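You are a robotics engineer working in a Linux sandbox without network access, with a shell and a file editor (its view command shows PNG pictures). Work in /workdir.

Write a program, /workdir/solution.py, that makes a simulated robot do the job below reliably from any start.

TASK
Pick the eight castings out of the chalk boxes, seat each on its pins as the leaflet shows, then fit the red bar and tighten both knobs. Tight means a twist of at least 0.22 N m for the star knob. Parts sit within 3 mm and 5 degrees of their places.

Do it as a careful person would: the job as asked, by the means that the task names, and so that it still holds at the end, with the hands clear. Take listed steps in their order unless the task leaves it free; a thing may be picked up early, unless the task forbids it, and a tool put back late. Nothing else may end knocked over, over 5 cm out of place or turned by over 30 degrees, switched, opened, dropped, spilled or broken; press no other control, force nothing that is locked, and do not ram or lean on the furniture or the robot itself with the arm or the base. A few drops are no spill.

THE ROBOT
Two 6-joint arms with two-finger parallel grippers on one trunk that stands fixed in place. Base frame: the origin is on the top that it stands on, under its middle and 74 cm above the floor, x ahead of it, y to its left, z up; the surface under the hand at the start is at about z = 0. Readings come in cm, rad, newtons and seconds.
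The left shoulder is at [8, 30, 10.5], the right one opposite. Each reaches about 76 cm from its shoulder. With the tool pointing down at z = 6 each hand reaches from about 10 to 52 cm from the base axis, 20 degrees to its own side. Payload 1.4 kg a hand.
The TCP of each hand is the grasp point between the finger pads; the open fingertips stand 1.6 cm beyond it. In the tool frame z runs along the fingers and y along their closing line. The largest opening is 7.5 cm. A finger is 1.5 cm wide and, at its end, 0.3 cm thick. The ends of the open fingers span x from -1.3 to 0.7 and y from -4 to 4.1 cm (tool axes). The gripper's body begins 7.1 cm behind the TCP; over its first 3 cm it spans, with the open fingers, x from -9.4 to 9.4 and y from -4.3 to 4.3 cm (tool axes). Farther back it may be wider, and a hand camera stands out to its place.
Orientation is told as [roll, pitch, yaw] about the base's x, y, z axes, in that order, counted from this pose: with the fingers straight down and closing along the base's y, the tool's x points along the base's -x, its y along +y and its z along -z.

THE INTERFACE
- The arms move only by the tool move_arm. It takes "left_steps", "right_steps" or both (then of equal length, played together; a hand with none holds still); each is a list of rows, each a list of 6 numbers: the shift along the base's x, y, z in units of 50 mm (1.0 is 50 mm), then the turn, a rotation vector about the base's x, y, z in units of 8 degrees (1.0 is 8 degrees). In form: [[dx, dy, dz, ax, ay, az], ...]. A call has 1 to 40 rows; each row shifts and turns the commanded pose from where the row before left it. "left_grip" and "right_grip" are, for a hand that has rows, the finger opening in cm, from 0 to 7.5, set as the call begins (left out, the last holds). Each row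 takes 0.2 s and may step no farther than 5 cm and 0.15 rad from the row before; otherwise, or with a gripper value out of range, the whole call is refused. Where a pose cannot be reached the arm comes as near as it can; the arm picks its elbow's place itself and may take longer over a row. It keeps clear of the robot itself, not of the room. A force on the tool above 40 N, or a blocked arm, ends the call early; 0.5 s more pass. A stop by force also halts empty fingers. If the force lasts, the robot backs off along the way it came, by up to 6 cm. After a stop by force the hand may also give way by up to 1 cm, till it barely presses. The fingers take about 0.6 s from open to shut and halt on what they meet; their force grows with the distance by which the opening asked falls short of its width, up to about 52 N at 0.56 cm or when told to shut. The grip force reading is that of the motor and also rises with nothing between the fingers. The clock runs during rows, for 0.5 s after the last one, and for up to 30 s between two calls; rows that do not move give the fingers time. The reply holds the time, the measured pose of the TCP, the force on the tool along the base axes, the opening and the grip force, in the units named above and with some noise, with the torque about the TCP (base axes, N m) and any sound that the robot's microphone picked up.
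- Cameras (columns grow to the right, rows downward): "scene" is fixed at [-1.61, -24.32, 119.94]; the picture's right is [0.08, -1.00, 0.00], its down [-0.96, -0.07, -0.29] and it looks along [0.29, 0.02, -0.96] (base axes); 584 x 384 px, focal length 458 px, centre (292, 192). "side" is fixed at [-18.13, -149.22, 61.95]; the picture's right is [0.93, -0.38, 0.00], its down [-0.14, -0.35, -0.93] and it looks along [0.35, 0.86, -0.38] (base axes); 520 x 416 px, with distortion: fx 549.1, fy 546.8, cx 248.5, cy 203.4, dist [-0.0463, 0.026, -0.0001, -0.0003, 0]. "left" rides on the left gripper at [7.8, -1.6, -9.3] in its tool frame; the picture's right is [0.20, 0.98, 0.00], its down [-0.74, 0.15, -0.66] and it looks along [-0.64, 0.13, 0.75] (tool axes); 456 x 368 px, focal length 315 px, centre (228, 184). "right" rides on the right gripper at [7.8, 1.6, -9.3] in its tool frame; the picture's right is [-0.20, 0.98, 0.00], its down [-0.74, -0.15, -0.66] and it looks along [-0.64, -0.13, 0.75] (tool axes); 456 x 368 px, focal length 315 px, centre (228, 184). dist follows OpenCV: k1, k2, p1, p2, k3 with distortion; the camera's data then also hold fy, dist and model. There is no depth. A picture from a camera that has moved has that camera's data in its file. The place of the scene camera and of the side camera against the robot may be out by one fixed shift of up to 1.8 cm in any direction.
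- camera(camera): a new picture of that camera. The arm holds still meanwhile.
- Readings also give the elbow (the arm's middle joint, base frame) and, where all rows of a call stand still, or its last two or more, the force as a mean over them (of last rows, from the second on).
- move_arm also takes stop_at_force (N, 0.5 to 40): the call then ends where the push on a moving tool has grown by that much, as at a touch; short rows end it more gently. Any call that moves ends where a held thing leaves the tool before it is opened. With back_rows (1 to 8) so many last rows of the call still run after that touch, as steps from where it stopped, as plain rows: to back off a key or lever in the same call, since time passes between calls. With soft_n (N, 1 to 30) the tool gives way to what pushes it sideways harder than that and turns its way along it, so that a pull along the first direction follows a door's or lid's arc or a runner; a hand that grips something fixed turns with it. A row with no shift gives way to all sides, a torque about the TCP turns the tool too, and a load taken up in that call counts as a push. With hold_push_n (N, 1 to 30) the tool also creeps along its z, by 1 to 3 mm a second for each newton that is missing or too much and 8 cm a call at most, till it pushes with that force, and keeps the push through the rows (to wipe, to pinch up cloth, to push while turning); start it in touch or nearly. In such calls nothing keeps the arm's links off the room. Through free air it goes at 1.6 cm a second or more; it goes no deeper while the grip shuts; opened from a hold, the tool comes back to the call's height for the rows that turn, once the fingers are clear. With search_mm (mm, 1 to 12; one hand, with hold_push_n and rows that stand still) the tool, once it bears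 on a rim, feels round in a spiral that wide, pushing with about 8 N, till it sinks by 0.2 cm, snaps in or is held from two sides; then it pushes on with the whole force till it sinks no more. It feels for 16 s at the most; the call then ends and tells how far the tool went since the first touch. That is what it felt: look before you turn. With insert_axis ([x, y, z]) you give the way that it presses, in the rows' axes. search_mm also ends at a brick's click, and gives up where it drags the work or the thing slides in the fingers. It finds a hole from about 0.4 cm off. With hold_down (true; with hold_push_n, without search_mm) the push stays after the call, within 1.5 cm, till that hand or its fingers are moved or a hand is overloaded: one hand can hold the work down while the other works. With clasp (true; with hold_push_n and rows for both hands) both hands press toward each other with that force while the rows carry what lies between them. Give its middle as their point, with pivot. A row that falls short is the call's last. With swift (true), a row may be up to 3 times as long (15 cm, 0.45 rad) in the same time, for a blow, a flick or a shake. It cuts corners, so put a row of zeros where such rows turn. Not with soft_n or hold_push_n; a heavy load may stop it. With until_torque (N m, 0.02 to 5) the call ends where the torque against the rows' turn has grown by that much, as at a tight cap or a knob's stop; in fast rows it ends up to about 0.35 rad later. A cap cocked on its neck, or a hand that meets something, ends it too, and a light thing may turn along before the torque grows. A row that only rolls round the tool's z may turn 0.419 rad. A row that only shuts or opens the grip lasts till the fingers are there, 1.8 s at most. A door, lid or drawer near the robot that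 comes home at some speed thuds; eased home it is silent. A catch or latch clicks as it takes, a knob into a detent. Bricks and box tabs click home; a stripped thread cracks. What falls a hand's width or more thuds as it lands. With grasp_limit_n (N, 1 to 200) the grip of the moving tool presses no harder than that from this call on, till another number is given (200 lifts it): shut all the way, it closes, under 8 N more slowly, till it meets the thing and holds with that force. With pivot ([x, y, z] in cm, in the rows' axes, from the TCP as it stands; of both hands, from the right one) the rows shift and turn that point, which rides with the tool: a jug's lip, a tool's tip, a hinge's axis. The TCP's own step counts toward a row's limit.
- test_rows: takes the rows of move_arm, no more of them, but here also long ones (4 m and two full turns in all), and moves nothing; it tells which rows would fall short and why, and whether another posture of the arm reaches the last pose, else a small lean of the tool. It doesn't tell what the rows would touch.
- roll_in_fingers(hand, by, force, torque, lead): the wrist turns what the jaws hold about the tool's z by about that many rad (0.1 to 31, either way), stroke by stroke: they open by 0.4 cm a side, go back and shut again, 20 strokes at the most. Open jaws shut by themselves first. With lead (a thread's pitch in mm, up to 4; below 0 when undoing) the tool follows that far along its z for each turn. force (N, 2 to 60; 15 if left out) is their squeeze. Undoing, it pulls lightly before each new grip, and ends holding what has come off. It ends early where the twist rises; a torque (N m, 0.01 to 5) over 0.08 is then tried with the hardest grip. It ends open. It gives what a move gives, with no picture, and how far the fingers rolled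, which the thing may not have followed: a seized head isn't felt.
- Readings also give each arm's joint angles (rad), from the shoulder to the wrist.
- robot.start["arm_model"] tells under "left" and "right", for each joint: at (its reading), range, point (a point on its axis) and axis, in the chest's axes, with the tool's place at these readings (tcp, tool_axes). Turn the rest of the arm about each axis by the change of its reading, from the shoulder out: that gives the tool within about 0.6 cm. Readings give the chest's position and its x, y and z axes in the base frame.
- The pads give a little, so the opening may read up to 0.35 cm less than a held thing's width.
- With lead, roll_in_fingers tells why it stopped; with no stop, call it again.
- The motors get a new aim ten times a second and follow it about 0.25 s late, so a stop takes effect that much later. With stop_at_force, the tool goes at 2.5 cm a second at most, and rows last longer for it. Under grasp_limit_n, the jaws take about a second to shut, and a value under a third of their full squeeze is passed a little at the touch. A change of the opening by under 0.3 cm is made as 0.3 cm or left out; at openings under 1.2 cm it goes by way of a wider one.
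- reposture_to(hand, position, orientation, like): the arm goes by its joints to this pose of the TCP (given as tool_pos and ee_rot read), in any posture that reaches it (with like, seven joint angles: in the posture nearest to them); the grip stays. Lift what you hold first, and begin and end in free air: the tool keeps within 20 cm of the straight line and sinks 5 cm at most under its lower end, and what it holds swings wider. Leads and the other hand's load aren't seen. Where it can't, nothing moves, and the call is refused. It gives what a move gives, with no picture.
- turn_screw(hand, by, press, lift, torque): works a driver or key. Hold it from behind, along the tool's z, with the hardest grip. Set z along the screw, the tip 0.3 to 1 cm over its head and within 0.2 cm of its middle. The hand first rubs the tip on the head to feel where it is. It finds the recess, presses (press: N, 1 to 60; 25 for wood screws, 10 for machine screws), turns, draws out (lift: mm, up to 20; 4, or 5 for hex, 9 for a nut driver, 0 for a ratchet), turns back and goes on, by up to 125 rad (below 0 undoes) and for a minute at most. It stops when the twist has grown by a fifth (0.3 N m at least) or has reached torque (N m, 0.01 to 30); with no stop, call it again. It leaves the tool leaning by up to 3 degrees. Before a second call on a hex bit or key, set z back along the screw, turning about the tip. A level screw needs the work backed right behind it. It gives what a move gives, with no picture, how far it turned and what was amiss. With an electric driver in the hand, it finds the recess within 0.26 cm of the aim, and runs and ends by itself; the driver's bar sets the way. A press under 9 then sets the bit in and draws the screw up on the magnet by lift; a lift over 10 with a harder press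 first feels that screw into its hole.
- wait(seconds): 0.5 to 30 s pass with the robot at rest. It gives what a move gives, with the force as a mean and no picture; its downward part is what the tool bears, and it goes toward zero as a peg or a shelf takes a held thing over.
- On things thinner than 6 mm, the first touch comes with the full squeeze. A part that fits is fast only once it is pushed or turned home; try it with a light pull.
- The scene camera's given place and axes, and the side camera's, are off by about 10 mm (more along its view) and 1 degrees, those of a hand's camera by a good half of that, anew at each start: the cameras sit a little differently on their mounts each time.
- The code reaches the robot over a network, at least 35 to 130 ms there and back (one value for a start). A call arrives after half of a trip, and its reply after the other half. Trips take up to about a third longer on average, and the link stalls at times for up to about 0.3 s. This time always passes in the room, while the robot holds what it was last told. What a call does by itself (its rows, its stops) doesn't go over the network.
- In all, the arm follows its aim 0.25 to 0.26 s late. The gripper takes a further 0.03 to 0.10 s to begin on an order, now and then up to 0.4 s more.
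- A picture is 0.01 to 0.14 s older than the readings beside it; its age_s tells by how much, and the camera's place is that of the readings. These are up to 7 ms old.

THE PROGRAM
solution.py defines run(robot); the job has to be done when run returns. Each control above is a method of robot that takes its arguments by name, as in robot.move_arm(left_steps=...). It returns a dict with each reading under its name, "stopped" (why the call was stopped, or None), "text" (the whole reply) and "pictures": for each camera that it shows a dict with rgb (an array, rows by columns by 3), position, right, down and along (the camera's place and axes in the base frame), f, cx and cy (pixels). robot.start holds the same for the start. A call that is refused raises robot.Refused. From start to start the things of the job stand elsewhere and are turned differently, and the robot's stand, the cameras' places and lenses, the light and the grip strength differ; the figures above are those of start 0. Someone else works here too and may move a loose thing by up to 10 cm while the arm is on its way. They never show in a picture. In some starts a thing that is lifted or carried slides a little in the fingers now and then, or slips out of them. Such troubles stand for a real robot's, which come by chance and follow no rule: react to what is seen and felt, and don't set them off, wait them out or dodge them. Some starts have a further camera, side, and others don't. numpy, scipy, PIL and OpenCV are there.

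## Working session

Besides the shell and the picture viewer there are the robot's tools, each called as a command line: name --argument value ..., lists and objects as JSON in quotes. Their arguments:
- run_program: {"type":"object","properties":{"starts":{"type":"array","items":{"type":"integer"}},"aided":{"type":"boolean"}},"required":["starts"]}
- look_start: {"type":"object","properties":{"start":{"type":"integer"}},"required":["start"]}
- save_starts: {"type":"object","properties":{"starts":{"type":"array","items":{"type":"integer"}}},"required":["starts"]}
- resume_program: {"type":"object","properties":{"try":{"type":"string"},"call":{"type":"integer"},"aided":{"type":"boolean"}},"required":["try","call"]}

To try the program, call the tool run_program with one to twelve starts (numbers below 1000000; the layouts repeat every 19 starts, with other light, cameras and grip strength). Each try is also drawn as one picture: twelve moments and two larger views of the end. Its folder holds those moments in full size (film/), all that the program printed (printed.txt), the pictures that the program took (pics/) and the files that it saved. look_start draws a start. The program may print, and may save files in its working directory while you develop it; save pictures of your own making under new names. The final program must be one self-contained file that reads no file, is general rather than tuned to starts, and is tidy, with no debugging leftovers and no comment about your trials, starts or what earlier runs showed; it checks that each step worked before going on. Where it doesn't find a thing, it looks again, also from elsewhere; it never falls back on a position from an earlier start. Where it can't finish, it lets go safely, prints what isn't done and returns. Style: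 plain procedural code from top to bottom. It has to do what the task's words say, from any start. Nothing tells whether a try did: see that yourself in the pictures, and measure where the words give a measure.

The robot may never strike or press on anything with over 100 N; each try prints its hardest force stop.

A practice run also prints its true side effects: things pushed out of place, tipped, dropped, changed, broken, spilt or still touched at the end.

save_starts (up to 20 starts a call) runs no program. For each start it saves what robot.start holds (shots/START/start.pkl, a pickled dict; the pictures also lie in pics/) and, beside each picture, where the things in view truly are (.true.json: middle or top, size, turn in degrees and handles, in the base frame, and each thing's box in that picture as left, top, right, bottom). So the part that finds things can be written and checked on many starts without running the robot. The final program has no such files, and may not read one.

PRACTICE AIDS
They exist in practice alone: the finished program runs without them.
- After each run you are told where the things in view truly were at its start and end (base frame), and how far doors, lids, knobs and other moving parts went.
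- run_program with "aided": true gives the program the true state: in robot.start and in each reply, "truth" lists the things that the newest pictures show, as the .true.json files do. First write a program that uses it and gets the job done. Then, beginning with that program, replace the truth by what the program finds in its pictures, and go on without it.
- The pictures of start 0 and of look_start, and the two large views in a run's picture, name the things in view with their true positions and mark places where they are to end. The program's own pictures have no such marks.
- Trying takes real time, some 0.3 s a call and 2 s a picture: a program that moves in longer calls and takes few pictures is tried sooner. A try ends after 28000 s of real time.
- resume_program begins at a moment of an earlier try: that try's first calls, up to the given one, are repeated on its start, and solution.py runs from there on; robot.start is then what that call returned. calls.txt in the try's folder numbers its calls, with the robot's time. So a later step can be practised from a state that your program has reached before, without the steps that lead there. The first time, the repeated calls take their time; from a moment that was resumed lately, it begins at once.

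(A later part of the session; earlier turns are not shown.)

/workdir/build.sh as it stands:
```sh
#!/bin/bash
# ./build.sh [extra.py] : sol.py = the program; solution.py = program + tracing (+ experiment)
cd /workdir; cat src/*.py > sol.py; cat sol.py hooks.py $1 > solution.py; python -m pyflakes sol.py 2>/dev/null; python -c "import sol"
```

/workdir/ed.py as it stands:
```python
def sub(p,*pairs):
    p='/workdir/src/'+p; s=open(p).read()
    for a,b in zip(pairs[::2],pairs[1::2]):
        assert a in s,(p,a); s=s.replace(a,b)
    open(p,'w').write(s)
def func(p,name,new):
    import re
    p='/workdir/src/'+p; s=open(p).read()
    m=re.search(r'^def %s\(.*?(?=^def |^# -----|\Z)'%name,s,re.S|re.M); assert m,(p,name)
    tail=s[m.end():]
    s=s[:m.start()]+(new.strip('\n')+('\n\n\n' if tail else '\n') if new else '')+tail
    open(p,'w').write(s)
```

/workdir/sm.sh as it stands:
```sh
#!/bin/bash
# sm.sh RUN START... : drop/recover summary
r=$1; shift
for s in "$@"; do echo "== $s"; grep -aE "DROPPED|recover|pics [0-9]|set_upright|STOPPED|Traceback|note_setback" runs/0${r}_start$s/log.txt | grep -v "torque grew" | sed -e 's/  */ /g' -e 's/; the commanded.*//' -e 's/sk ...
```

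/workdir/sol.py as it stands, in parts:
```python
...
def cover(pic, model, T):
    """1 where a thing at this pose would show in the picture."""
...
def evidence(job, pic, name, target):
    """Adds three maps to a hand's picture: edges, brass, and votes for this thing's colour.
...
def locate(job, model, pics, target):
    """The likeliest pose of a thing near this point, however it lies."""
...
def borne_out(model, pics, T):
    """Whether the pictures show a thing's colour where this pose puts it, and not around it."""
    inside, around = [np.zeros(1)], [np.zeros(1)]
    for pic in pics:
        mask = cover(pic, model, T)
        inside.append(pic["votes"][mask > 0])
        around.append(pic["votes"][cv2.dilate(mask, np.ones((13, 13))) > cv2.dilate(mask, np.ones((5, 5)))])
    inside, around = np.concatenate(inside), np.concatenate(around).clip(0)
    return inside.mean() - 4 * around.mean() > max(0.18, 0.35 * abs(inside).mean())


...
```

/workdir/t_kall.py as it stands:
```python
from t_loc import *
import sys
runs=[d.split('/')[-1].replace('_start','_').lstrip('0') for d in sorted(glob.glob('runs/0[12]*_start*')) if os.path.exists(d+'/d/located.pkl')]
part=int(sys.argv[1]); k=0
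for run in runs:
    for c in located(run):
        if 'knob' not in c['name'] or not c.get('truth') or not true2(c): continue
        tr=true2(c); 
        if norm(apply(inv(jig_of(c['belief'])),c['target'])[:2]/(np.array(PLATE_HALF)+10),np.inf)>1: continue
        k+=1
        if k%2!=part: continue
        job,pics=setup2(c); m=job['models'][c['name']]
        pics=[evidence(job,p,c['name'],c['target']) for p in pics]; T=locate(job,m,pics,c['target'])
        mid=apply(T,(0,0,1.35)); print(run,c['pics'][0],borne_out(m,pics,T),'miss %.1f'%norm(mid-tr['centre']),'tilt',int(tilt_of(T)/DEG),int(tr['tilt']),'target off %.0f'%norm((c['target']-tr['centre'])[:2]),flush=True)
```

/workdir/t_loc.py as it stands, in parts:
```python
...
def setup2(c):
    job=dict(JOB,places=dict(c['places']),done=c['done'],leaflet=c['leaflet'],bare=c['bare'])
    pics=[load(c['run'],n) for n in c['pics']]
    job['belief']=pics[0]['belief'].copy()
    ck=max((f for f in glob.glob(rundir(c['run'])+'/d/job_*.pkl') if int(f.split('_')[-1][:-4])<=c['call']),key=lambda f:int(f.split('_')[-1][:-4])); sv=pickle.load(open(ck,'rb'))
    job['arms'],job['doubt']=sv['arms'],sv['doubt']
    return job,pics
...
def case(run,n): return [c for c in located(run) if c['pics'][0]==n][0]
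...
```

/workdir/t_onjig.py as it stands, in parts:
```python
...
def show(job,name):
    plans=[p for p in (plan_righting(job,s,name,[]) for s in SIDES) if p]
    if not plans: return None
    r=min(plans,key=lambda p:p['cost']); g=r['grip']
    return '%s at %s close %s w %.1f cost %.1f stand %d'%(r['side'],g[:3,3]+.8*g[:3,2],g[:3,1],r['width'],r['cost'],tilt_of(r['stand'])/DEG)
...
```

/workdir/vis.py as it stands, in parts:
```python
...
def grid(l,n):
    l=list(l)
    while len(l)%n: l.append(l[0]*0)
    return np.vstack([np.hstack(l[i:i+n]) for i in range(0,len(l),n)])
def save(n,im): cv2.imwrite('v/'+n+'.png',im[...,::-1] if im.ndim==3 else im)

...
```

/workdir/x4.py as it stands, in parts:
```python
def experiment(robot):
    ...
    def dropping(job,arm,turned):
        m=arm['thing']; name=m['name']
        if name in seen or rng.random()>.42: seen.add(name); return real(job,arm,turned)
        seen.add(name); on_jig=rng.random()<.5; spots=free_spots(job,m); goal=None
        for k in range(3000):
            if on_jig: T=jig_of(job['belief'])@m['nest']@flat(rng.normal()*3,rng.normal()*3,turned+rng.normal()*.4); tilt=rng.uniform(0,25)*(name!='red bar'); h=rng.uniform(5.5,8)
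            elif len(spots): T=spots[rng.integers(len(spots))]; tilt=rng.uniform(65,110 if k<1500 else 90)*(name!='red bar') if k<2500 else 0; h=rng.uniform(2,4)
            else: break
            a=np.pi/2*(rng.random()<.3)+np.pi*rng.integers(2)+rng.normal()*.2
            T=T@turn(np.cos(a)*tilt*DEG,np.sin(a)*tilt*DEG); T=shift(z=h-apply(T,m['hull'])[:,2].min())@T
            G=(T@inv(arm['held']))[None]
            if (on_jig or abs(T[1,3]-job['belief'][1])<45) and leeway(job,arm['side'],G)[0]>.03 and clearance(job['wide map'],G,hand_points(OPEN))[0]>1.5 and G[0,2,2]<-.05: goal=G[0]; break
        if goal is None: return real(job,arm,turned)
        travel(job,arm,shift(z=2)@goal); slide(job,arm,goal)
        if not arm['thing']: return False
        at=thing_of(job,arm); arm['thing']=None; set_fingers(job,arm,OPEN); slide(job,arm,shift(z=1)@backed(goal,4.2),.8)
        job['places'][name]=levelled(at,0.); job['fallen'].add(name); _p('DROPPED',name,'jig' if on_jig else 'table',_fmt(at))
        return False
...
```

```bash
cd /workdir && cat > t_bo.py <<'E'
from t_loc import *
ims=[]
for a in sys.argv[1:]:
    run,n=a.split(':'); c=case(run,int(n)); job,pics=setup2(c); m=job['models'][c['name']]
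    pics=[evidence(job,p,c['name'],c['target']) for p in pics]; T=locate(job,m,pics,c['target'])
    ins=[];ar=[]
    for p in pics:
        mask=cover(p,m,T); ins.append(p['votes'][mask>0]); ar.append(p['votes'][cv2.dilate(mask,np.ones((13,13)))>cv2.dilate(mask,np.ones((5,5)))])
    i,r=np.concatenate(ins),np.concatenate(ar)
    print(a,'inside %.2f abs %.2f around+ %.2f around %.2f'%(i.mean(),abs(i).mean(),r.clip(0).mean(),r.mean()),'brass',[int(p['brass'][cover(p,m,T)>0].sum()) for p in pics])
    ims+=[show(p,None,m,T) for p in pics]+[show(p,p['votes'],m,T) for p in pics]
save('a',grid(ims,8))
E
python t_bo.py 20_117:259 20_117:263 20_117:267 20_117:275 20_117:279 20_120:145
```

```text
20_117:259 inside 0.47 abs 0.47 around+ 0.08 around -0.16 brass [88, 43, 43, 87]
20_117:263 inside 0.15 abs 0.20 around+ 0.02 around -0.02 brass [0, 0, 0, 2]
20_117:267 inside 0.11 abs 0.13 around+ 0.00 around -0.12 brass [0, 0, 0, 0]
20_117:275 inside 0.25 abs 0.26 around+ 0.05 around -0.17 brass [0, 0, 0, 0]
20_117:279 inside 0.27 abs 0.31 around+ 0.03 around -0.09 brass [0, 0, 9, 2]
20_120:145 inside 0.68 abs 0.72 around+ 0.03 around -0.65 brass [22, 1, 65, 82]
```

View /workdir/v/a.png

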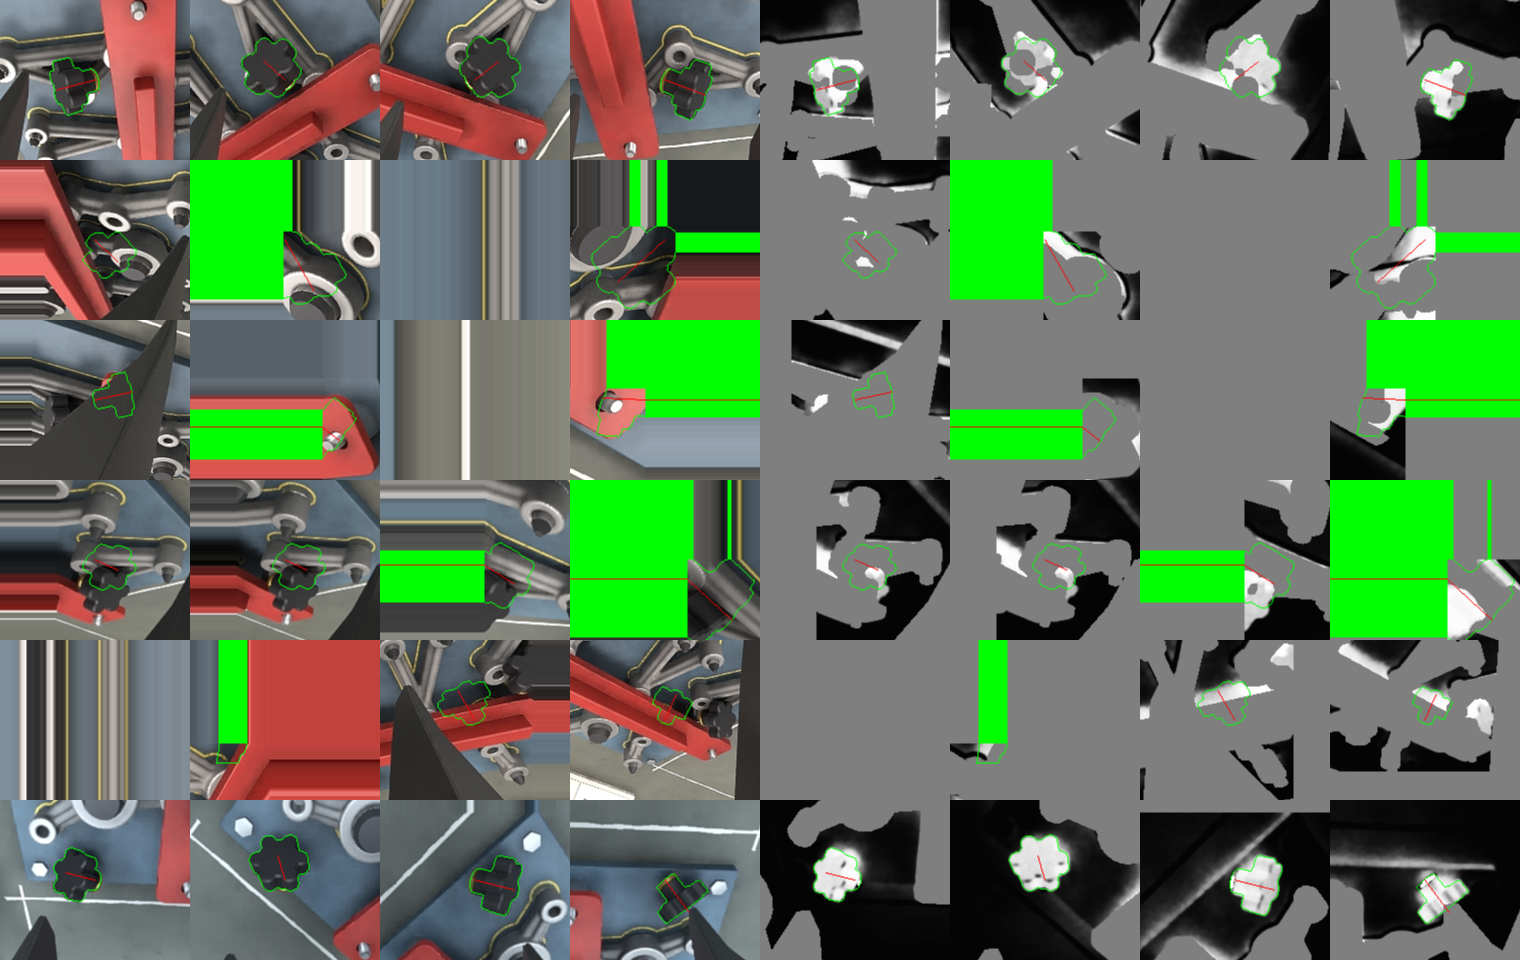

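```bash
cd /workdir && python - <<'E'
from ed import *
sub('75_fallen.py','''        inside.append(pic["votes"][mask > 0])
''','''        inside.append((pic["votes"] + 5 * pic["brass"] * (model["kind"] == "knob"))[mask > 0])
''')
E
./build.sh x4.py; (timeout 280 python t_kall.py 0 > /tmp/k0 & timeout 280 python t_kall.py 1 > /tmp/k1; wait); sort /tmp/k0 /tmp/k1 | cut -c1-100 | grep -E "117|False"; awk 'length>120' sol.py
```

```text
15_224 117 True miss 1.3 tilt 179 180 target off 1
20_117 259 True miss 0.7 tilt 58 60 target off 2
20_117 263 False miss 9.1 tilt 51 60 target off 20
20_117 267 False miss 5.4 tilt 106 60 target off 20
20_117 271 False miss 22.4 tilt 48 60 target off 18
20_117 275 False miss 2.0 tilt 58 60 target off 16
20_117 279 False miss 4.0 tilt 111 60 target off 16
20_117 283 True miss 0.7 tilt 0 0 target off 16
```

```bash
cd /workdir && sed -i 's/on_jig=rng.random()<.5;/on_jig=rng.random()<(.5 if start<140 else .9);/' x4.py && ./build.sh x4.py && grep -n "on_jig=rng" solution.py | cut -c1-120
```

```text
2327:        seen.add(name); on_jig=rng.random()<(.5 if start<140 else .9); spots=free_spots(job,m); goal=None
```

run_program --starts '[113,114,117,122,140,141,142,143,144,145,146,147]' --aided true

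```text
start 113: the program ran to its end; ended at 1749 s after 758 calls; force stops 0; side effects: none; picture: runs/022_start113/film.png
truly, at the start (base frame, cm): left-hand steering arm middle [26.5, -55.3, 1.0], turned 108.0 degrees; right-hand hub carrier middle [13.3, 0.3, 1.0], turned 42.0 degrees; drop link middle [40.3, 17.6, 1.0], turned 11.0 degrees; right-hand caliper bracket middle [30.5, -38.5, 1.0], turned -58.0 degrees; left-hand caliper bracket middle [21.9, 19.2, 1.0], turned -92.0 degrees; wishbone middle [45.0, -39.8, 1.0], turned 90.0 degrees; right-hand steering arm middle [29.6, 35.1, 1.0], turned -77.0 degrees; left-hand hub carrier middle [15.8, -42.7, 1.0], turned -94.0 degrees; keeper bar middle [48.3, -9.0, 1.2], turned -92.0 degrees; star knob middle [33.2, 14.3, 1.4], turned -107.0 degrees; star knob middle [56.4, -49.6, 1.4], turned 143.0 degrees; pin jig leaflet middle [65.5, -17.2, 13.3], turned -87.0 degrees; calculator middle [66.5, 41.0, 1.0], turned -102.0 degrees
truly, at the end (base frame, cm): left-hand steering arm middle [37.6, -4.2, 2.8], turned -90.0 degrees; right-hand hub carrier middle [37.6, -11.4, 2.8], turned -90.0 degrees; drop link middle [37.7, -18.6, 2.8], turned -90.0 degrees; right-hand caliper bracket middle [37.7, -25.8, 2.8], turned -90.0 degrees; left-hand caliper bracket middle [26.3, -4.2, 2.8], turned 90.0 degrees; wishbone middle [26.7, -11.4, 2.8], turned 90.0 degrees; right-hand steering arm middle [26.4, -18.6, 2.8], turned 90.0 degrees; left-hand hub carrier middle [26.4, -25.8, 2.8], turned 90.0 degrees; keeper bar middle [32.0, -15.1, 5.0], turned -90.0 degrees; star knob middle [32.0, 0.8, 6.0], turned 151.0 degrees; star knob middle [32.0, -30.8, 6.0], turned 30.0 degrees
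Done: castings seated, bar fitted, both knobs tight.

start 114: the program ran to its end; ended at 2499 s after 1059 calls; force stops 0; side effects: none; picture: runs/022_start114/film.png
truly, at the start (base frame, cm): left-hand steering arm middle [35.5, -70.9, 1.0], turned -126.0 degrees; right-hand hub carrier middle [8.8, -13.2, 1.0], turned -136.0 degrees; drop link middle [29.6, 23.8, 1.0], turned -66.0 degrees; right-hand caliper bracket middle [13.3, -53.4, 1.0], turned 97.0 degrees; left-hand caliper bracket middle [32.9, 2.0, 1.0], turned -108.0 degrees; wishbone middle [45.4, -49.8, 1.0], turned 66.0 degrees; right-hand steering arm middle [11.7, 15.3, 1.0], turned -167.0 degrees; left-hand hub carrier middle [50.8, -72.1, 1.0], turned -7.0 degrees; keeper bar middle [50.5, -19.4, 1.2], turned -90.0 degrees; star knob middle [50.0, 12.3, 1.4], turned 14.0 degrees; star knob middle [63.4, -58.9, 1.4], turned 2.0 degrees; calculator middle [66.5, 31.0, 1.0], turned -102.0 degrees
truly, at the end (base frame, cm): left-hand steering arm middle [37.7, -14.2, 2.8], turned -90.0 degrees; right-hand hub carrier middle [37.6, -21.4, 2.8], turned -90.0 degrees; drop link middle [37.7, -28.5, 2.8], turned -90.0 degrees; right-hand caliper bracket middle [37.7, -35.8, 2.8], turned -90.0 degrees; left-hand caliper bracket middle [26.3, -14.2, 2.8], turned 90.0 degrees; wishbone middle [26.7, -21.4, 2.8], turned 90.0 degrees; right-hand steering arm middle [26.3, -28.6, 2.8], turned 89.0 degrees; left-hand hub carrier middle [26.4, -35.8, 2.8], turned 90.0 degrees; keeper bar middle [32.0, -25.1, 5.0], turned 90.0 degrees; star knob middle [35.3, -11.5, 2.7], turned -126.0 degrees; star knob middle [32.0, -9.2, 6.0], turned -166.0 degrees
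Not done: right knob

start 117: the program ran to its end; ended at 1492 s after 672 calls; force stops 0; side effects: none; picture: runs/022_start117/film.png
truly, at the start (base frame, cm): left-hand steering arm middle [57.3, -21.1, 1.0], turned -175.0 degrees; right-hand hub carrier middle [9.7, 11.4, 1.0], turned -149.0 degrees; drop link middle [47.5, 49.7, 1.0], turned 154.0 degrees; right-hand caliper bracket middle [17.5, -13.2, 1.0], turned -105.0 degrees; left-hand caliper bracket middle [32.6, 39.1, 1.0], turned -64.0 degrees; wishbone middle [46.8, -28.8, 1.0], turned 161.0 degrees; right-hand steering arm middle [22.9, 60.3, 1.0], turned 21.0 degrees; left-hand hub carrier middle [35.5, -15.5, 1.0], turned 138.0 degrees; keeper bar middle [48.9, 16.1, 1.2], turned -85.0 degrees; star knob middle [37.4, 54.6, 1.4], turned 3.0 degrees; star knob middle [47.1, -7.4, 1.4], turned 49.0 degrees; pin jig leaflet middle [64.6, 12.6, 13.3], turned -92.0 degrees; tape measure middle [68.5, -46.0, 3.3], turned -60.0 degrees
truly, at the end (base frame, cm): left-hand steering arm middle [37.7, 20.8, 2.8], turned -90.0 degrees; right-hand hub carrier middle [37.7, 13.6, 2.8], turned -90.0 degrees; drop link middle [37.7, 6.4, 2.8], turned -90.0 degrees; right-hand caliper bracket middle [37.7, -0.8, 2.8], turned -90.0 degrees; left-hand caliper bracket middle [26.3, 20.8, 2.8], turned 90.0 degrees; wishbone middle [26.6, 13.6, 2.8], turned 90.0 degrees; right-hand steering arm middle [26.3, 6.4, 2.8], turned 90.0 degrees; left-hand hub carrier middle [26.4, -0.9, 2.8], turned 91.0 degrees; keeper bar middle [32.0, 10.1, 5.0], turned -90.0 degrees; star knob middle [32.0, 25.8, 6.0], turned 13.0 degrees; star knob middle [32.0, -5.8, 6.0], turned 75.0 degrees
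Done: castings seated, bar fitted, both knobs tight.

start 122: the program ran to its end; ended at 2582 s after 1105 calls; force stops 0; side effects: none; picture: runs/022_start122/film.png
truly, at the start (base frame, cm): left-hand steering arm middle [42.6, -52.4, 1.0], turned -41.0 degrees; right-hand hub carrier middle [54.2, 23.4, 1.0], turned -24.0 degrees; drop link middle [41.9, 26.9, 1.0], turned 6.0 degrees; right-hand caliper bracket middle [14.1, -42.1, 1.0], turned 91.0 degrees; left-hand caliper bracket middle [13.9, 0.5, 1.0], turned -40.0 degrees; wishbone middle [60.4, -48.9, 1.0], turned -59.0 degrees; right-hand steering arm middle [24.2, 28.9, 1.0], turned -146.0 degrees; left-hand hub carrier middle [28.4, -49.0, 1.0], turned 50.0 degrees; keeper bar middle [49.8, -6.3, 1.2], turned 95.0 degrees; star knob middle [22.6, 10.3, 1.4], turned 77.0 degrees; star knob middle [41.6, -36.3, 1.4], turned 104.0 degrees; calculator middle [66.5, 41.0, 1.0], turned -102.0 degrees
truly, at the end (base frame, cm): left-hand steering arm middle [37.7, -4.2, 2.8], turned -90.0 degrees; right-hand hub carrier middle [37.6, -11.4, 2.8], turned -90.0 degrees; drop link middle [37.7, -18.6, 2.8], turned -90.0 degrees; right-hand caliper bracket middle [37.7, -25.8, 2.8], turned -90.0 degrees; left-hand caliper bracket middle [26.3, -4.2, 2.8], turned 90.0 degrees; wishbone middle [26.7, -11.4, 2.8], turned 90.0 degrees; right-hand steering arm middle [26.4, -18.6, 2.8], turned 90.0 degrees; left-hand hub carrier middle [26.4, -25.8, 2.8], turned 90.0 degrees; keeper bar middle [32.0, -15.0, 5.0], turned 90.0 degrees; star knob middle [32.0, 0.8, 6.0], turned -74.0 degrees; star knob middle [32.0, -30.8, 6.0], turned 152.0 degrees
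Done: castings seated, bar fitted, both knobs tight.

start 140: the program ran to its end; ended at 1599 s after 704 calls; force stops 0; side effects: none; picture: runs/022_start140/film.png
truly, at the start (base frame, cm): left-hand steering arm middle [41.1, -43.8, 1.0], turned 86.0 degrees; right-hand hub carrier middle [14.1, 14.7, 1.0], turned 118.0 degrees; drop link middle [29.8, 32.1, 1.0], turned -53.0 degrees; right-hand caliper bracket middle [23.6, -15.0, 1.0], turned 78.0 degrees; left-hand caliper bracket middle [45.0, 30.5, 1.0], turned 106.0 degrees; wishbone middle [21.7, -35.4, 1.0], turned 70.0 degrees; right-hand steering arm middle [20.7, 48.6, 1.0], turned -165.0 degrees; left-hand hub carrier middle [53.2, -26.6, 1.0], turned 3.0 degrees; keeper bar middle [47.7, 1.4, 1.2], turned -89.0 degrees; star knob middle [48.5, 38.9, 1.4], turned 92.0 degrees; star knob middle [41.2, -21.0, 1.4], turned 118.0 degrees; pin jig leaflet middle [66.4, 11.3, 13.3], turned -92.0 degrees; tape measure middle [68.5, -51.0, 3.3], turned -60.0 degrees; calculator middle [66.5, 61.0, 1.0], turned -102.0 degrees
truly, at the end (base frame, cm): left-hand steering arm middle [37.6, 15.8, 2.8], turned -91.0 degrees; right-hand hub carrier middle [37.6, 8.6, 2.8], turned -89.0 degrees; drop link middle [37.7, 1.4, 2.8], turned -90.0 degrees; right-hand caliper bracket middle [37.7, -5.8, 2.8], turned -90.0 degrees; left-hand caliper bracket middle [26.3, 15.8, 2.8], turned 90.0 degrees; wishbone middle [26.7, 8.6, 2.8], turned 90.0 degrees; right-hand steering arm middle [26.3, 1.4, 2.8], turned 90.0 degrees; left-hand hub carrier middle [26.4, -5.8, 2.8], turned 90.0 degrees; keeper bar middle [32.1, 5.0, 5.0], turned -90.0 degrees; star knob middle [32.0,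 20.8, 6.0], turned 136.0 degrees; star knob middle [32.0, -10.8, 6.0], turned 179.0 degrees
Done: castings seated, bar fitted, both knobs tight.

start 141: the program ran to its end; ended at 2877 s after 1215 calls; force stops 3, the hardest at 67 N; side effects: none; picture: runs/022_start141/film.png
truly, at the start (base frame, cm): left-hand steering arm middle [42.6, -52.4, 1.0], turned -41.0 degrees; right-hand hub carrier middle [54.2, 23.4, 1.0], turned -24.0 degrees; drop link middle [41.9, 26.9, 1.0], turned 6.0 degrees; right-hand caliper bracket middle [14.1, -42.1, 1.0], turned 91.0 degrees; left-hand caliper bracket middle [13.9, 0.5, 1.0], turned -40.0 degrees; wishbone middle [60.4, -48.9, 1.0], turned -59.0 degrees; right-hand steering arm middle [24.2, 28.9, 1.0], turned -146.0 degrees; left-hand hub carrier middle [28.4, -49.0, 1.0], turned 50.0 degrees; keeper bar middle [49.8, -6.3, 1.2], turned 95.0 degrees; star knob middle [22.6, 10.3, 1.4], turned 77.0 degrees; star knob middle [41.6, -36.3, 1.4], turned 104.0 degrees; calculator middle [66.5, 41.0, 1.0], turned -102.0 degrees
truly, at the end (base frame, cm): left-hand steering arm middle [37.7, -4.2, 2.8], turned -90.0 degrees; right-hand hub carrier middle [37.6, -11.4, 2.8], turned -90.0 degrees; drop link middle [37.7, -18.6, 2.8], turned -90.0 degrees; right-hand caliper bracket middle [37.7, -25.8, 2.8], turned -90.0 degrees; left-hand caliper bracket middle [26.3, -4.2, 2.8], turned 90.0 degrees; wishbone middle [26.7, -11.4, 2.8], turned 90.0 degrees; right-hand steering arm middle [26.3, -18.6, 2.8], turned 90.0 degrees; left-hand hub carrier middle [26.4, -25.8, 2.8], turned 90.0 degrees; keeper bar middle [32.1, -15.1, 5.0], turned 90.0 degrees; star knob middle [27.3, -0.2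, 3.0], turned -9.0 degrees; star knob middle [32.0, 0.8, 6.0], turned 147.0 degrees
Not done: right knob

start 142: the program ran to its end; ended at 2157 s after 904 calls; force stops 0; side effects: none; picture: runs/022_start142/film.png
truly, at the start (base frame, cm): left-hand steering arm middle [33.6, -20.0, 1.0], turned -173.0 degrees; right-hand hub carrier middle [9.9, 51.3, 1.0], turned -91.0 degrees; drop link middle [47.4, 64.7, 1.0], turned -96.0 degrees; right-hand caliper bracket middle [15.0, -1.9, 1.0], turned 137.0 degrees; left-hand caliper bracket middle [37.3, 55.5, 1.0], turned -62.0 degrees; wishbone middle [44.9, -4.0, 1.0], turned 43.0 degrees; right-hand steering arm middle [14.7, 64.8, 1.0], turned 63.0 degrees; left-hand hub carrier middle [18.9, -26.9, 1.0], turned -127.0 degrees; keeper bar middle [50.4, 27.2, 1.2], turned -90.0 degrees; star knob middle [60.9, 50.9, 1.4], turned -176.0 degrees; star knob middle [29.1, -9.4, 1.4], turned -42.0 degrees; tape measure middle [68.5, -31.0, 3.3], turned -60.0 degrees
truly, at the end (base frame, cm): left-hand steering arm middle [37.7, 35.8, 2.8], turned -90.0 degrees; right-hand hub carrier middle [37.6, 28.7, 2.8], turned -90.0 degrees; drop link middle [37.7, 21.5, 2.8], turned -90.0 degrees; right-hand caliper bracket middle [37.7, 14.2, 2.8], turned -90.0 degrees; left-hand caliper bracket middle [26.4, 35.8, 2.8], turned 91.0 degrees; wishbone middle [26.7, 28.6, 2.8], turned 90.0 degrees; right-hand steering arm middle [26.3, 21.4, 2.8], turned 90.0 degrees; left-hand hub carrier middle [26.4, 14.2, 2.8], turned 90.0 degrees; keeper bar middle [32.0, 25.1, 5.0], turned -90.0 degrees; star knob middle [32.0, 40.8, 6.0], turned -77.0 degrees; star knob middle [32.0, 9.2, 6.0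], turned 45.0 degrees
Done: castings seated, bar fitted, both knobs tight.

start 143: the program ran to its end; ended at 1764 s after 807 calls; force stops 0; side effects: none; picture: runs/022_start143/film.png
truly, at the start (base frame, cm): left-hand steering arm middle [46.4, -68.1, 1.0], turned 18.0 degrees; right-hand hub carrier middle [28.6, 11.3, 1.0], turned -111.0 degrees; drop link middle [16.4, 2.1, 1.0], turned 173.0 degrees; right-hand caliper bracket middle [11.0, -47.9, 1.0], turned 141.0 degrees; left-hand caliper bracket middle [27.2, -2.0, 1.0], turned 145.0 degrees; wishbone middle [30.0, -55.9, 1.0], turned -117.0 degrees; right-hand steering arm middle [38.6, 25.4, 1.0], turned -177.0 degrees; left-hand hub carrier middle [16.7, -67.1, 1.0], turned 99.0 degrees; keeper bar middle [49.8, -35.8, 1.2], turned -91.0 degrees; star knob middle [50.0, -3.4, 1.4], turned -148.0 degrees; star knob middle [24.9, -46.4, 1.4], turned -97.0 degrees; calculator middle [66.5, 31.0, 1.0], turned -102.0 degrees
truly, at the end (base frame, cm): left-hand steering arm middle [37.7, -14.2, 2.8], turned -90.0 degrees; right-hand hub carrier middle [37.6, -21.4, 2.8], turned -91.0 degrees; drop link middle [37.7, -28.6, 2.8], turned -90.0 degrees; right-hand caliper bracket middle [37.7, -35.8, 2.8], turned -90.0 degrees; left-hand caliper bracket middle [26.3, -14.2, 2.8], turned 90.0 degrees; wishbone middle [26.7, -21.4, 2.8], turned 90.0 degrees; right-hand steering arm middle [26.3, -28.6, 2.8], turned 90.0 degrees; left-hand hub carrier middle [26.4, -35.8, 2.8], turned 90.0 degrees; keeper bar middle [32.0, -24.9, 5.0], turned 90.0 degrees; star knob middle [32.0, -9.2, 6.0], turned -45.0 degrees; star knob middle [32.0, -40.8, 6.0], turned -165.0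 degrees
Done: castings seated, bar fitted, both knobs tight.

start 144: the program ran to its end; ended at 2691 s after 1107 calls; force stops 1, the hardest at 46 N; side effects: none; picture: runs/022_start144/film.png
truly, at the start (base frame, cm): left-hand steering arm middle [42.6, -30.1, 1.0], turned -19.0 degrees; right-hand hub carrier middle [23.5, 45.2, 1.0], turned -14.0 degrees; drop link middle [15.0, 59.6, 1.0], turned 142.0 degrees; right-hand caliper bracket middle [8.6, -13.8, 1.0], turned 58.0 degrees; left-hand caliper bracket middle [48.9, 47.8, 1.0], turned -40.0 degrees; wishbone middle [28.5, -14.2, 1.0], turned -159.0 degrees; right-hand steering arm middle [2.5, 49.2, 1.0], turned 121.0 degrees; left-hand hub carrier middle [24.4, -35.7, 1.0], turned -52.0 degrees; keeper bar middle [45.2, 15.9, 1.2], turned -97.0 degrees; star knob middle [35.3, 51.6, 1.4], turned 114.0 degrees; star knob middle [53.9, -16.4, 1.4], turned -138.0 degrees; pin jig leaflet middle [61.4, 17.1, 13.3], turned -90.0 degrees; tape measure middle [63.5, -41.0, 3.3], turned -60.0 degrees
truly, at the end (base frame, cm): left-hand steering arm middle [32.7, 25.8, 2.8], turned -90.0 degrees; right-hand hub carrier middle [32.6, 18.6, 2.8], turned -90.0 degrees; drop link middle [32.7, 11.4, 2.8], turned -90.0 degrees; right-hand caliper bracket middle [32.7, 4.2, 2.8], turned -90.0 degrees; left-hand caliper bracket middle [21.3, 25.9, 2.8], turned 90.0 degrees; wishbone middle [21.7, 18.6, 2.8], turned 90.0 degrees; right-hand steering arm middle [21.3, 11.4, 2.8], turned 90.0 degrees; left-hand hub carrier middle [21.3, 4.2, 2.8], turned 90.0 degrees; keeper bar middle [27.0, 15.0, 5.0], turned -90.0 degrees; star knob middle [27.0, 30.8, 6.0], turned 147.0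 degrees; star knob middle [27.8, 0.4, 6.0], turned 168.0 degrees
Not done: right knob

start 145: the program ran to its end; ended at 1691 s after 738 calls; force stops 0; side effects: none; picture: runs/022_start145/film.png
truly, at the start (base frame, cm): left-hand steering arm middle [49.6, -16.2, 1.0], turned -56.0 degrees; right-hand hub carrier middle [17.0, 43.7, 1.0], turned -55.0 degrees; drop link middle [23.9, 62.8, 1.0], turned -92.0 degrees; right-hand caliper bracket middle [12.6, 9.0, 1.0], turned 172.0 degrees; left-hand caliper bracket middle [40.8, 54.3, 1.0], turned -38.0 degrees; wishbone middle [50.0, -1.5, 1.0], turned 175.0 degrees; right-hand steering arm middle [6.1, 59.7, 1.0], turned -163.0 degrees; left-hand hub carrier middle [16.3, -19.7, 1.0], turned -141.0 degrees; keeper bar middle [49.4, 24.0, 1.2], turned -99.0 degrees; star knob middle [55.4, 55.4, 1.4], turned 172.0 degrees; star knob middle [25.1, -3.6, 1.4], turned 104.0 degrees; tape measure middle [68.5, -31.0, 3.3], turned -60.0 degrees
truly, at the end (base frame, cm): left-hand steering arm middle [37.7, 35.7, 2.8], turned -90.0 degrees; right-hand hub carrier middle [37.7, 28.6, 2.8], turned -90.0 degrees; drop link middle [37.7, 21.4, 2.8], turned -90.0 degrees; right-hand caliper bracket middle [37.7, 14.2, 2.8], turned -90.0 degrees; left-hand caliper bracket middle [26.3, 35.8, 2.8], turned 90.0 degrees; wishbone middle [26.6, 28.6, 2.8], turned 90.0 degrees; right-hand steering arm middle [26.4, 21.4, 2.8], turned 90.0 degrees; left-hand hub carrier middle [26.4, 14.2, 2.8], turned 90.0 degrees; keeper bar middle [32.0, 25.1, 5.0], turned -90.0 degrees; star knob middle [32.0, 40.8, 6.0], turned 59.0 degrees; star knob middle [32.0, 9.2, 6.0], turned 62.0 degrees
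Done: castings seated, bar fitted, both knobs tight.

start 146: the program ran to its end; ended at 2712 s after 1139 calls; force stops 0; side effects: none; picture: runs/022_start146/film.png
truly, at the start (base frame, cm): left-hand steering arm middle [46.0, -26.4, 1.0], turned 28.0 degrees; right-hand hub carrier middle [18.9, 40.3, 1.0], turned 177.0 degrees; drop link middle [31.4, 65.1, 1.0], turned 108.0 degrees; right-hand caliper bracket middle [35.3, -8.7, 1.0], turned 2.0 degrees; left-hand caliper bracket middle [47.8, 40.9, 1.0], turned 49.0 degrees; wishbone middle [15.2, -15.8, 1.0], turned -138.0 degrees; right-hand steering arm middle [10.8, 53.9, 1.0], turned 62.0 degrees; left-hand hub carrier middle [27.2, -33.7, 1.0], turned -24.0 degrees; keeper bar middle [48.3, 14.8, 1.2], turned -91.0 degrees; star knob middle [29.1, 39.9, 1.4], turned -80.0 degrees; star knob middle [27.9, -23.5, 1.4], turned 90.0 degrees; pin jig leaflet middle [63.8, 11.5, 13.3], turned -85.0 degrees; tape measure middle [68.5, -41.0, 3.3], turned -60.0 degrees
truly, at the end (base frame, cm): left-hand steering arm middle [37.6, 25.8, 2.8], turned -91.0 degrees; right-hand hub carrier middle [37.6, 18.6, 2.8], turned -90.0 degrees; drop link middle [37.7, 11.4, 2.8], turned -90.0 degrees; right-hand caliper bracket middle [37.7, 4.2, 2.8], turned -90.0 degrees; left-hand caliper bracket middle [26.3, 25.8, 2.8], turned 90.0 degrees; wishbone middle [26.6, 18.7, 2.8], turned 90.0 degrees; right-hand steering arm middle [26.3, 11.4, 2.8], turned 90.0 degrees; left-hand hub carrier middle [26.4, 4.2, 2.8], turned 90.0 degrees; keeper bar middle [32.0, 15.0, 5.0], turned 90.0 degrees; star knob middle [32.0, 30.8, 6.0], turned -92.0 degrees; star knob middle [32.0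, -0.8, 6.0], turned -105.0 degrees
Done: castings seated, bar fitted, both knobs tight.

start 147: the program ran to its end; ended at 1491 s after 648 calls; force stops 0; side effects: none; picture: runs/022_start147/film.png
truly, at the start (base frame, cm): left-hand steering arm middle [39.2, -69.1, 1.0], turned 42.0 degrees; right-hand hub carrier middle [27.4, -4.8, 1.0], turned -85.0 degrees; drop link middle [41.2, 15.8, 1.0], turned -170.0 degrees; right-hand caliper bracket middle [16.2, -36.1, 1.0], turned 6.0 degrees; left-hand caliper bracket middle [11.4, -6.3, 1.0], turned -24.0 degrees; wishbone middle [44.2, -52.9, 1.0], turned -63.0 degrees; right-hand steering arm middle [19.8, 8.1, 1.0], turned -54.0 degrees; left-hand hub carrier middle [24.1, -60.8, 1.0], turned 83.0 degrees; keeper bar middle [49.4, -25.9, 1.2], turned -98.0 degrees; star knob middle [42.3, -0.5, 1.4], turned -8.0 degrees; star knob middle [27.5, -47.8, 1.4], turned 127.0 degrees; calculator middle [66.5, 31.0, 1.0], turned -102.0 degrees
truly, at the end (base frame, cm): left-hand steering arm middle [37.7, -14.2, 2.8], turned -90.0 degrees; right-hand hub carrier middle [37.6, -21.4, 2.8], turned -90.0 degrees; drop link middle [37.7, -28.6, 2.8], turned -90.0 degrees; right-hand caliper bracket middle [37.7, -35.8, 2.8], turned -90.0 degrees; left-hand caliper bracket middle [26.3, -14.2, 2.8], turned 89.0 degrees; wishbone middle [26.7, -21.5, 2.8], turned 90.0 degrees; right-hand steering arm middle [26.3, -28.6, 2.8], turned 90.0 degrees; left-hand hub carrier middle [26.4, -35.8, 2.8], turned 90.0 degrees; keeper bar middle [32.1, -25.0, 5.0], turned -90.0 degrees; star knob middle [32.0, -9.2, 6.0], turned 72.0 degrees; star knob middle [32.0, -40.8, 6.0], turned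 120.0 degrees
Done: castings seated, bar fitted, both knobs tight.
```

```bash
cd /workdir; for s in 113 114 117 122 140 141 142 143 144 145 146 147; do echo -n "$s: "; grep -aE "DROPPED" runs/022_start$s/log.txt | sed -e 's/.*DROPPED //' -e 's/ <.*//' | tr '\n' ';'; echo; done; for s in 114 141 144; do echo "== $s"; N=200 W=150 ./sm.sh 22 $s | awk '/DROPPED.*knob/{f=1} f' | head -36; done
```

```text
113: far steering arm jig;wishbone jig;
114: far hub carrier jig;drop link table;far caliper bracket table;wishbone table;near steering arm table;near hub carrier table;left knob jig;
117: far hub carrier table;
122: far hub carrier jig;drop link jig;far caliper bracket table;wishbone table;near steering arm jig;red bar table;left knob table;
140: far caliper bracket jig;near caliper bracket jig;near steering arm jig;red bar table;right knob table;
141: drop link jig;wishbone jig;red bar table;left knob jig;
142: far steering arm jig;far caliper bracket jig;wishbone jig;red bar jig;left knob jig;
143: far steering arm table;far hub carrier table;red bar table;
144: far hub carrier jig;far caliper bracket jig;wishbone jig;near steering arm jig;right knob jig;
145: far hub carrier jig;far caliper bracket jig;wishbone jig;near steering arm jig;left knob jig;
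146: far hub carrier jig;drop link jig;wishbone table;near steering arm jig;near hub carrier jig;red bar jig;right knob jig;
147: wishbone jig;near hub carrier table;
== 114
 617 1286.1 DROPPED left knob jig <32.18 -10.18 7.04 yaw -32.6 tilt 3.2>
 617 1286.1 recover left knob <32.18 -10.18 0.00 yaw -32.6 tilt 0.0> 18.00
 625 1300.0 pics 178 found False [ 34.93 -11.76 2.54] 56 TRUE [35.3, -11.5, 2.7] y-126 t58 [63.4, -58.9, 1.4] y2 t0
 633 1326.1 pics 182 found True [ 35.19 -11.87 2.37] 65 TRUE [35.3, -11.5, 2.7] y-126 t58 [63.4, -58.9, 1.4] y2 t0
 641 1350.2 pics 186 found False [ 34.93 -11.78 2.47] 53 TRUE [35.3, -11.5, 2.7] y-126 t58 [63.4, -58.9, 1.4] y2 t0
 651 1385.5 pics 190 found False [55.56 -6.11 2.09] 143 TRUE [35.3, -11.5, 2.7] y-126 t58 [63.4, -58.9, 1.4] y2 t0
 659 1410.7 pics 194 found False [32.74 -8.08 4.4 ] 88 TRUE [35.3, -11.5, 2.7] y-126 t58 [63.4, -58.9, 1.4] y2 t0
 668 1441.0 pics 198 found False [ 29.03 -17.27 4.43] 120 TRUE [35.3, -11.5, 2.7] y-126 t58 [63.4, -58.9, 1.4] y2 t0
 677 1472.3 pics 202 found False [ 30.69 -33.24 2.8 ] 76 TRUE [35.3, -11.5, 2.7] y-126 t58 [63.4, -58.9, 1.4] y2 t0
 685 1498.2 pics 206 found True [ 34.75 -12.8 2.6 ] 56 TRUE [35.3, -11.5, 2.7] y-126 t58 [63.4, -58.9, 1.4] y2 t0
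 693 1522.2 pics 210 found False [ 34.95 -11.83 2.52] 53 TRUE [35.3, -11.5, 2.7] y-126 t58 [63.4, -58.9, 1.4] y2 t0
 697 1539.8 recover left knob <33.66 -12.44 1.84 yaw 135.2 tilt 56.2> 0.00
 705 1554.0 pics 216 found False [ 34.94 -11.84 2.54] 52 TRUE [35.3, -11.5, 2.7] y-126 t58 [63.4, -58.9, 1.4] y2 t0
 714 1599.6 recover left knob <-9.40 2.00 0.00 yaw 0.0 tilt 0.0> 0.00
 722 1607.5 pics 223 found False [-14.52 -11.68 1.86] 83 TRUE [35.3, -11.5, 2.7] y-126 t58 [63.4, -58.9, 1.4] y2 t0
 862 1978.7 recover right knob <19.80 -83.60 0.00 yaw 0.0 tilt 0.0> 0.00
 870 1991.1 pics 249 found True [ 30.83 -91.26 8.19] 99 TRUE [35.3, -11.5, 2.7] y-126 t58 [32.0, -9.2, 6.0] y-166 t0
 878 2011.8 pics 253 found True [ 42.25 -90.43 9.24] 84 TRUE [35.3, -11.5, 2.7] y-126 t58 [32.0, -9.2, 6.0] y-166 t0
 886 2028.8 pics 257 found True [ 38.65 -93.92 3.28] 40 TRUE [35.3, -11.5, 2.7] y-126 t58 [32.0, -9.2, 6.0] y-166 t0
 894 2045.3 pics 261 found True [ 37.01 -93.92 4.51] 115 TRUE [35.3, -11.5, 2.7] y-126 t58 [32.0, -9.2, 6.0] y-166 t0
 970 2258.3 recover right knob <19.60 -84.80 0.00 yaw 0.0 tilt 0.0> 0.00
 978 2271.2 pics 296 found True [ 30.41 -90.1 8.01] 95 TRUE [35.3, -11.5, 2.7] y-126 t58 [32.0, -9.2, 6.0] y-166 t0
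 986 2291.4 pics 300 found True [ 16.89 -90.09 9.69] 61 TRUE [35.3, -11.5, 2.7] y-126 t58 [32.0, -9.2, 6.0] y-166 t0
 994 2311.5 pics 304 found True [ 5.02 -102.57 4.44] 74 TRUE [35.3, -11.5, 2.7] y-126 t58 [32.0, -9.2, 6.0] y-166 t0
== 141
 576 1174.3 DROPPED left knob jig <27.24 1.97 5.65 yaw -31.4 tilt 20.4>
 576 1174.3 recover left knob <27.24 1.97 0.00 yaw -31.4 tilt 0.0> 18.00
 584 1188.7 pics 159 found False [27.59 0.05 3.45] 40 TRUE [28.0, -0.3, 3.1] y4 t90 [41.6, -36.3, 1.4] y104 t0
 592 1213.5 pics 163 found False [32.78 0.49 2.82] 89 TRUE [28.0, -0.3, 3.1] y4 t90 [41.6, -36.3, 1.4] y104 t0
 600 1237.5 pics 167 found True [28.74 2.53 4.26] 55 TRUE [28.0, -0.3, 3.1] y4 t90 [41.6, -36.3, 1.4] y104 t0
 609 1265.4 pics 171 found True [27.62 -0.09 2.91] 34 TRUE [28.0, -0.3, 3.1] y4 t90 [41.6, -36.3, 1.4] y104 t0
 610 1265.4 set_upright left knob {side=left grip=<-0.78 0.19 3.49 yaw -15.0 tilt 30.0> sk0.0,20.0 width=3.69 cost=9.25 stand=<34.00 9.00 -0.10 yaw -1
 617 1292.5 STOPPED stopped in row 1 (left hand): the held thing left the tool
 630 1312.0 pics 177 found False [27.27 0. 2.7 ] 31 TRUE [27.3, -0.2, 3.0] y-9 t90 [41.6, -36.3, 1.4] y104 t0
 638 1339.6 pics 181 found True [26.84 1.58 3.74] 39 TRUE [27.3, -0.2, 3.0] y-9 t90 [41.6, -36.3, 1.4] y104 t0
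 646 1364.9 pics 185 found False [27.11 -0.08 2.74] 32 TRUE [27.3, -0.2, 3.0] y-9 t90 [41.6, -36.3, 1.4] y104 t0
 654 1390.2 pics 189 found True [25.94 1.37 3.93] 60 TRUE [27.3, -0.2, 3.0] y-9 t90 [41.6, -36.3, 1.4] y104 t0
 662 1414.4 pics 193 found False [27.05 -0.08 2.63] 29 TRUE [27.3, -0.2, 3.0] y-9 t90 [41.6, -36.3, 1.4] y104 t0
 673 1447.5 pics 197 found True [26.77 -1.34 2.77] 14 TRUE [27.3, -0.2, 3.0] y-9 t90 [41.6, -36.3, 1.4] y104 t0
 683 1486.7 pics 201 found False [27.17 -0.02 2.8 ] 36 TRUE [27.3, -0.2, 3.0] y-9 t90 [41.6, -36.3, 1.4] y104 t0
 692 1517.8 pics 205 found True [26.73 -1.38 2.87] 54 TRUE [27.3, -0.2, 3.0] y-9 t90 [41.6, -36.3, 1.4] y104 t0
 702 1555.2 pics 209 found False [27.03 -0.06 2.82] 33 TRUE [27.3, -0.2, 3.0] y-9 t90 [41.6, -36.3, 1.4] y104 t0
 706 1572.3 recover left knob <25.69 -0.94 2.07 yaw -142.0 tilt 54.8> 0.00
 714 1586.3 pics 215 found False [27.13 -0.04 2.54] 31 TRUE [27.3, -0.2, 3.0] y-9 t90 [41.6, -36.3, 1.4] y104 t0
 722 1623.7 recover left knob <66.40 -67.80 0.00 yaw 0.0 tilt 0.0> 0.00
 730 1632.0 pics 222 found True [ 65.73 -68.68 2.98] 87 TRUE [27.3, -0.2, 3.0] y-9 t90 [41.6, -36.3, 1.4] y104 t0
 731 1632.0 set_upright left knob {side=right grip=<-0.75 0.43 2.60 yaw -30.0 tilt 60.0> sk0.0,20.0 width=3.81 cost=13.71 stand=<36.71 -47.72 0.07 yaw
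 748 1669.7 pics 228 found True [ 65.62 -68.68 3.87] 87 TRUE [27.3, -0.2, 3.0] y-9 t90 [41.6, -36.3, 1.4] y104 t0
 749 1669.7 set_upright left knob {side=right grip=<-0.29 1.09 3.23 yaw -75.0 tilt 45.0> sk0.0,20.0 width=3.71 cost=14.57 stand=<37.00 -48.00 -0.10 ya
 768 1712.2 pics 234 found True [ 65.69 -68.57 3.79] 84 TRUE [27.3, -0.2, 3.0] y-9 t90 [41.6, -36.3, 1.4] y104 t0
 769 1712.2 set_upright left knob {side=right grip=<0.98 -0.56 3.23 yaw 150.0 tilt 45.0> sk0.0,20.0 width=3.80 cost=14.30 stand=<37.00 -48.00 -0.10 ya
 789 1755.1 pics 240 found True [ 65.69 -68.51 3.84] 86 TRUE [27.3, -0.2, 3.0] y-9 t90 [41.6, -36.3, 1.4] y104 t0
 790 1755.1 set_upright left knob {side=right grip=<-0.87 0.00 2.60 yaw 0.0 tilt 60.0> sk15.0,0.0 width=3.44 cost=15.50 stand=<36.71 -47.72 0.07 yaw -
 809 1797.7 pics 246 found True [ 65.56 -68.77 3.76] 83 TRUE [27.3, -0.2, 3.0] y-9 t90 [41.6, -36.3, 1.4] y104 t0
 810 1797.7 set_upright left knob {side=right grip=<-0.22 0.84 2.60 yaw -75.0 tilt 60.0> sk0.0,20.0 width=3.71 cost=16.20 stand=<36.65 -47.80 0.07 yaw
 829 1840.6 pics 252 found True [ 65.65 -68.82 3.78] 88 TRUE [27.3, -0.2, 3.0] y-9 t90 [41.6, -36.3, 1.4] y104 t0
 830 1840.6 set_upright left knob {side=right grip=<-1.39 0.00 2.90 yaw 0.0 tilt 60.0> sk0.0,0.0 width=3.44 cost=18.65 stand=<36.71 -47.72 0.07 yaw -4
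 849 1891.8 recover left knob <7.60 -73.00 0.00 yaw 0.0 tilt 0.0> 0.00
 857 1908.7 pics 261 found True [ 15.79 -84.44 10.32] 39 TRUE [27.3, -0.2, 3.0] y-9 t90 [41.6, -36.3, 1.4] y104 t0
 865 1931.5 pics 265 found True [ 27.05 -79.94 10.42] 56 TRUE [27.3, -0.2, 3.0] y-9 t90 [41.6, -36.3, 1.4] y104 t0
 873 1956.4 pics 269 found True [ 37.3 -86.89 7.79] 69 TRUE [27.3, -0.2, 3.0] y-9 t90 [41.6, -36.3, 1.4] y104 t0
== 144
 866 1976.7 DROPPED right knob jig <27.78 0.84 6.97 yaw 49.5 tilt 1.6>
 866 1976.7 recover right knob <27.78 0.84 0.00 yaw 49.5 tilt 0.0> 18.00
 876 2001.2 pics 226 found False [31.29 4.48 3.2 ] 46 TRUE [27.0, 30.8, 6.0] y147 t0 [27.8, 0.4, 6.0] y168 t0
 884 2026.1 pics 230 found False [58.44 -0.6 2.12] 110 TRUE [27.0, 30.8, 6.0] y147 t0 [27.8, 0.4, 6.0] y168 t0
 892 2051.1 pics 234 found False [27.71 22.55 2.48] 68 TRUE [27.0, 30.8, 6.0] y147 t0 [27.8, 0.4, 6.0] y168 t0
 901 2081.9 pics 238 found False [25.81 7.37 3. ] 73 TRUE [27.0, 30.8, 6.0] y147 t0 [27.8, 0.4, 6.0] y168 t0
 911 2114.9 pics 242 found False [23.56 -2.29 6.2 ] 125 TRUE [27.0, 30.8, 6.0] y147 t0 [27.8, 0.4, 6.0] y168 t0
 920 2145.3 pics 246 found False [27.21 -1.17 3.33] 110 TRUE [27.0, 30.8, 6.0] y147 t0 [27.8, 0.4, 6.0] y168 t0
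 929 2175.8 pics 250 found False [30.01 -1.65 5.79] 64 TRUE [27.0, 30.8, 6.0] y147 t0 [27.8, 0.4, 6.0] y168 t0
 935 2202.9 recover right knob <27.78 0.84 0.00 yaw 49.5 tilt 0.0> 0.00
 943 2217.5 pics 256 found False [27.97 0.74 5.77] 1 TRUE [27.0, 30.8, 6.0] y147 t0 [27.8, 0.4, 6.0] y168 t0
 951 2253.8 recover right knob <-9.40 -2.00 0.00 yaw 0.0 tilt 0.0> 0.00
 959 2261.7 pics 263 found False [0.71 0.8 1.51] 44 TRUE [27.0, 30.8, 6.0] y147 t0 [27.8, 0.4, 6.0] y168 t0
1031 2481.3 recover right knob <-9.40 -2.00 0.00 yaw 0.0 tilt 0.0> 0.00
1039 2489.1 pics 296 found False [2.48 1.82 2.67] 119 TRUE [27.0, 30.8, 6.0] y147 t0 [27.8, 0.4, 6.0] y168 t0
```

```bash
cd /workdir && python t_bo.py 22_141:222 22_141:228 22_141:159 22_141:177 22_114:178 22_144:226 22_144:256; grep -a "STOPPED" runs/022_start141/log.txt runs/022_start144/log.txt | grep -v "torque grew" | cut -c1-220
```

```text
22_141:222 inside 0.73 abs 0.83 around+ 0.16 around -0.39 brass [91, 65, 85, 69]
22_141:228 inside 0.72 abs 0.82 around+ 0.14 around -0.43 brass [71, 74, 98, 72]
22_141:159 inside 0.54 abs 0.61 around+ 0.15 around 0.04 brass [150, 211, 127, 67]
22_141:177 inside 0.64 abs 0.70 around+ 0.18 around 0.08 brass [121, 207, 81, 49]
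22_114:178 inside 0.53 abs 0.55 around+ 0.12 around -0.09 brass [0, 0, 0, 8]
22_144:226 inside 0.14 abs 0.16 around+ 0.03 around -0.10 brass [0, 0, 0, 0]
22_144:256 inside 0.13 abs 0.17 around+ 0.00 around -0.38 brass [0, 0, 0, 24]
runs/022_start141/log.txt: 125  280.7       STOPPED stopped in row 8 (right hand): the force on the tool passed its limit at 52 N (the readings are from after the stop); the commanded pose is now the measured one
runs/022_start141/log.txt: 126  282.1       STOPPED stopped in row 5 (right hand): the force on the tool passed its limit at 67 N (the readings are from after the stop); the commanded pose is now the measured one
runs/022_start141/log.txt: 145  327.1       STOPPED stopped in row 4 (right hand): the force on the tool passed its limit at 40 N (the readings are from after the stop); the commanded pose is now the measured one
runs/022_start141/log.txt: 617 1292.5       STOPPED stopped in row 1 (left hand): the held thing left the tool; the commanded pose is now the measured one
runs/022_start144/log.txt:  93  238.8     STOPPED stopped in row 8 (left hand): the force on the tool passed its limit at 46 N (the readings are from after the stop); the commanded pose is now the measured one
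```

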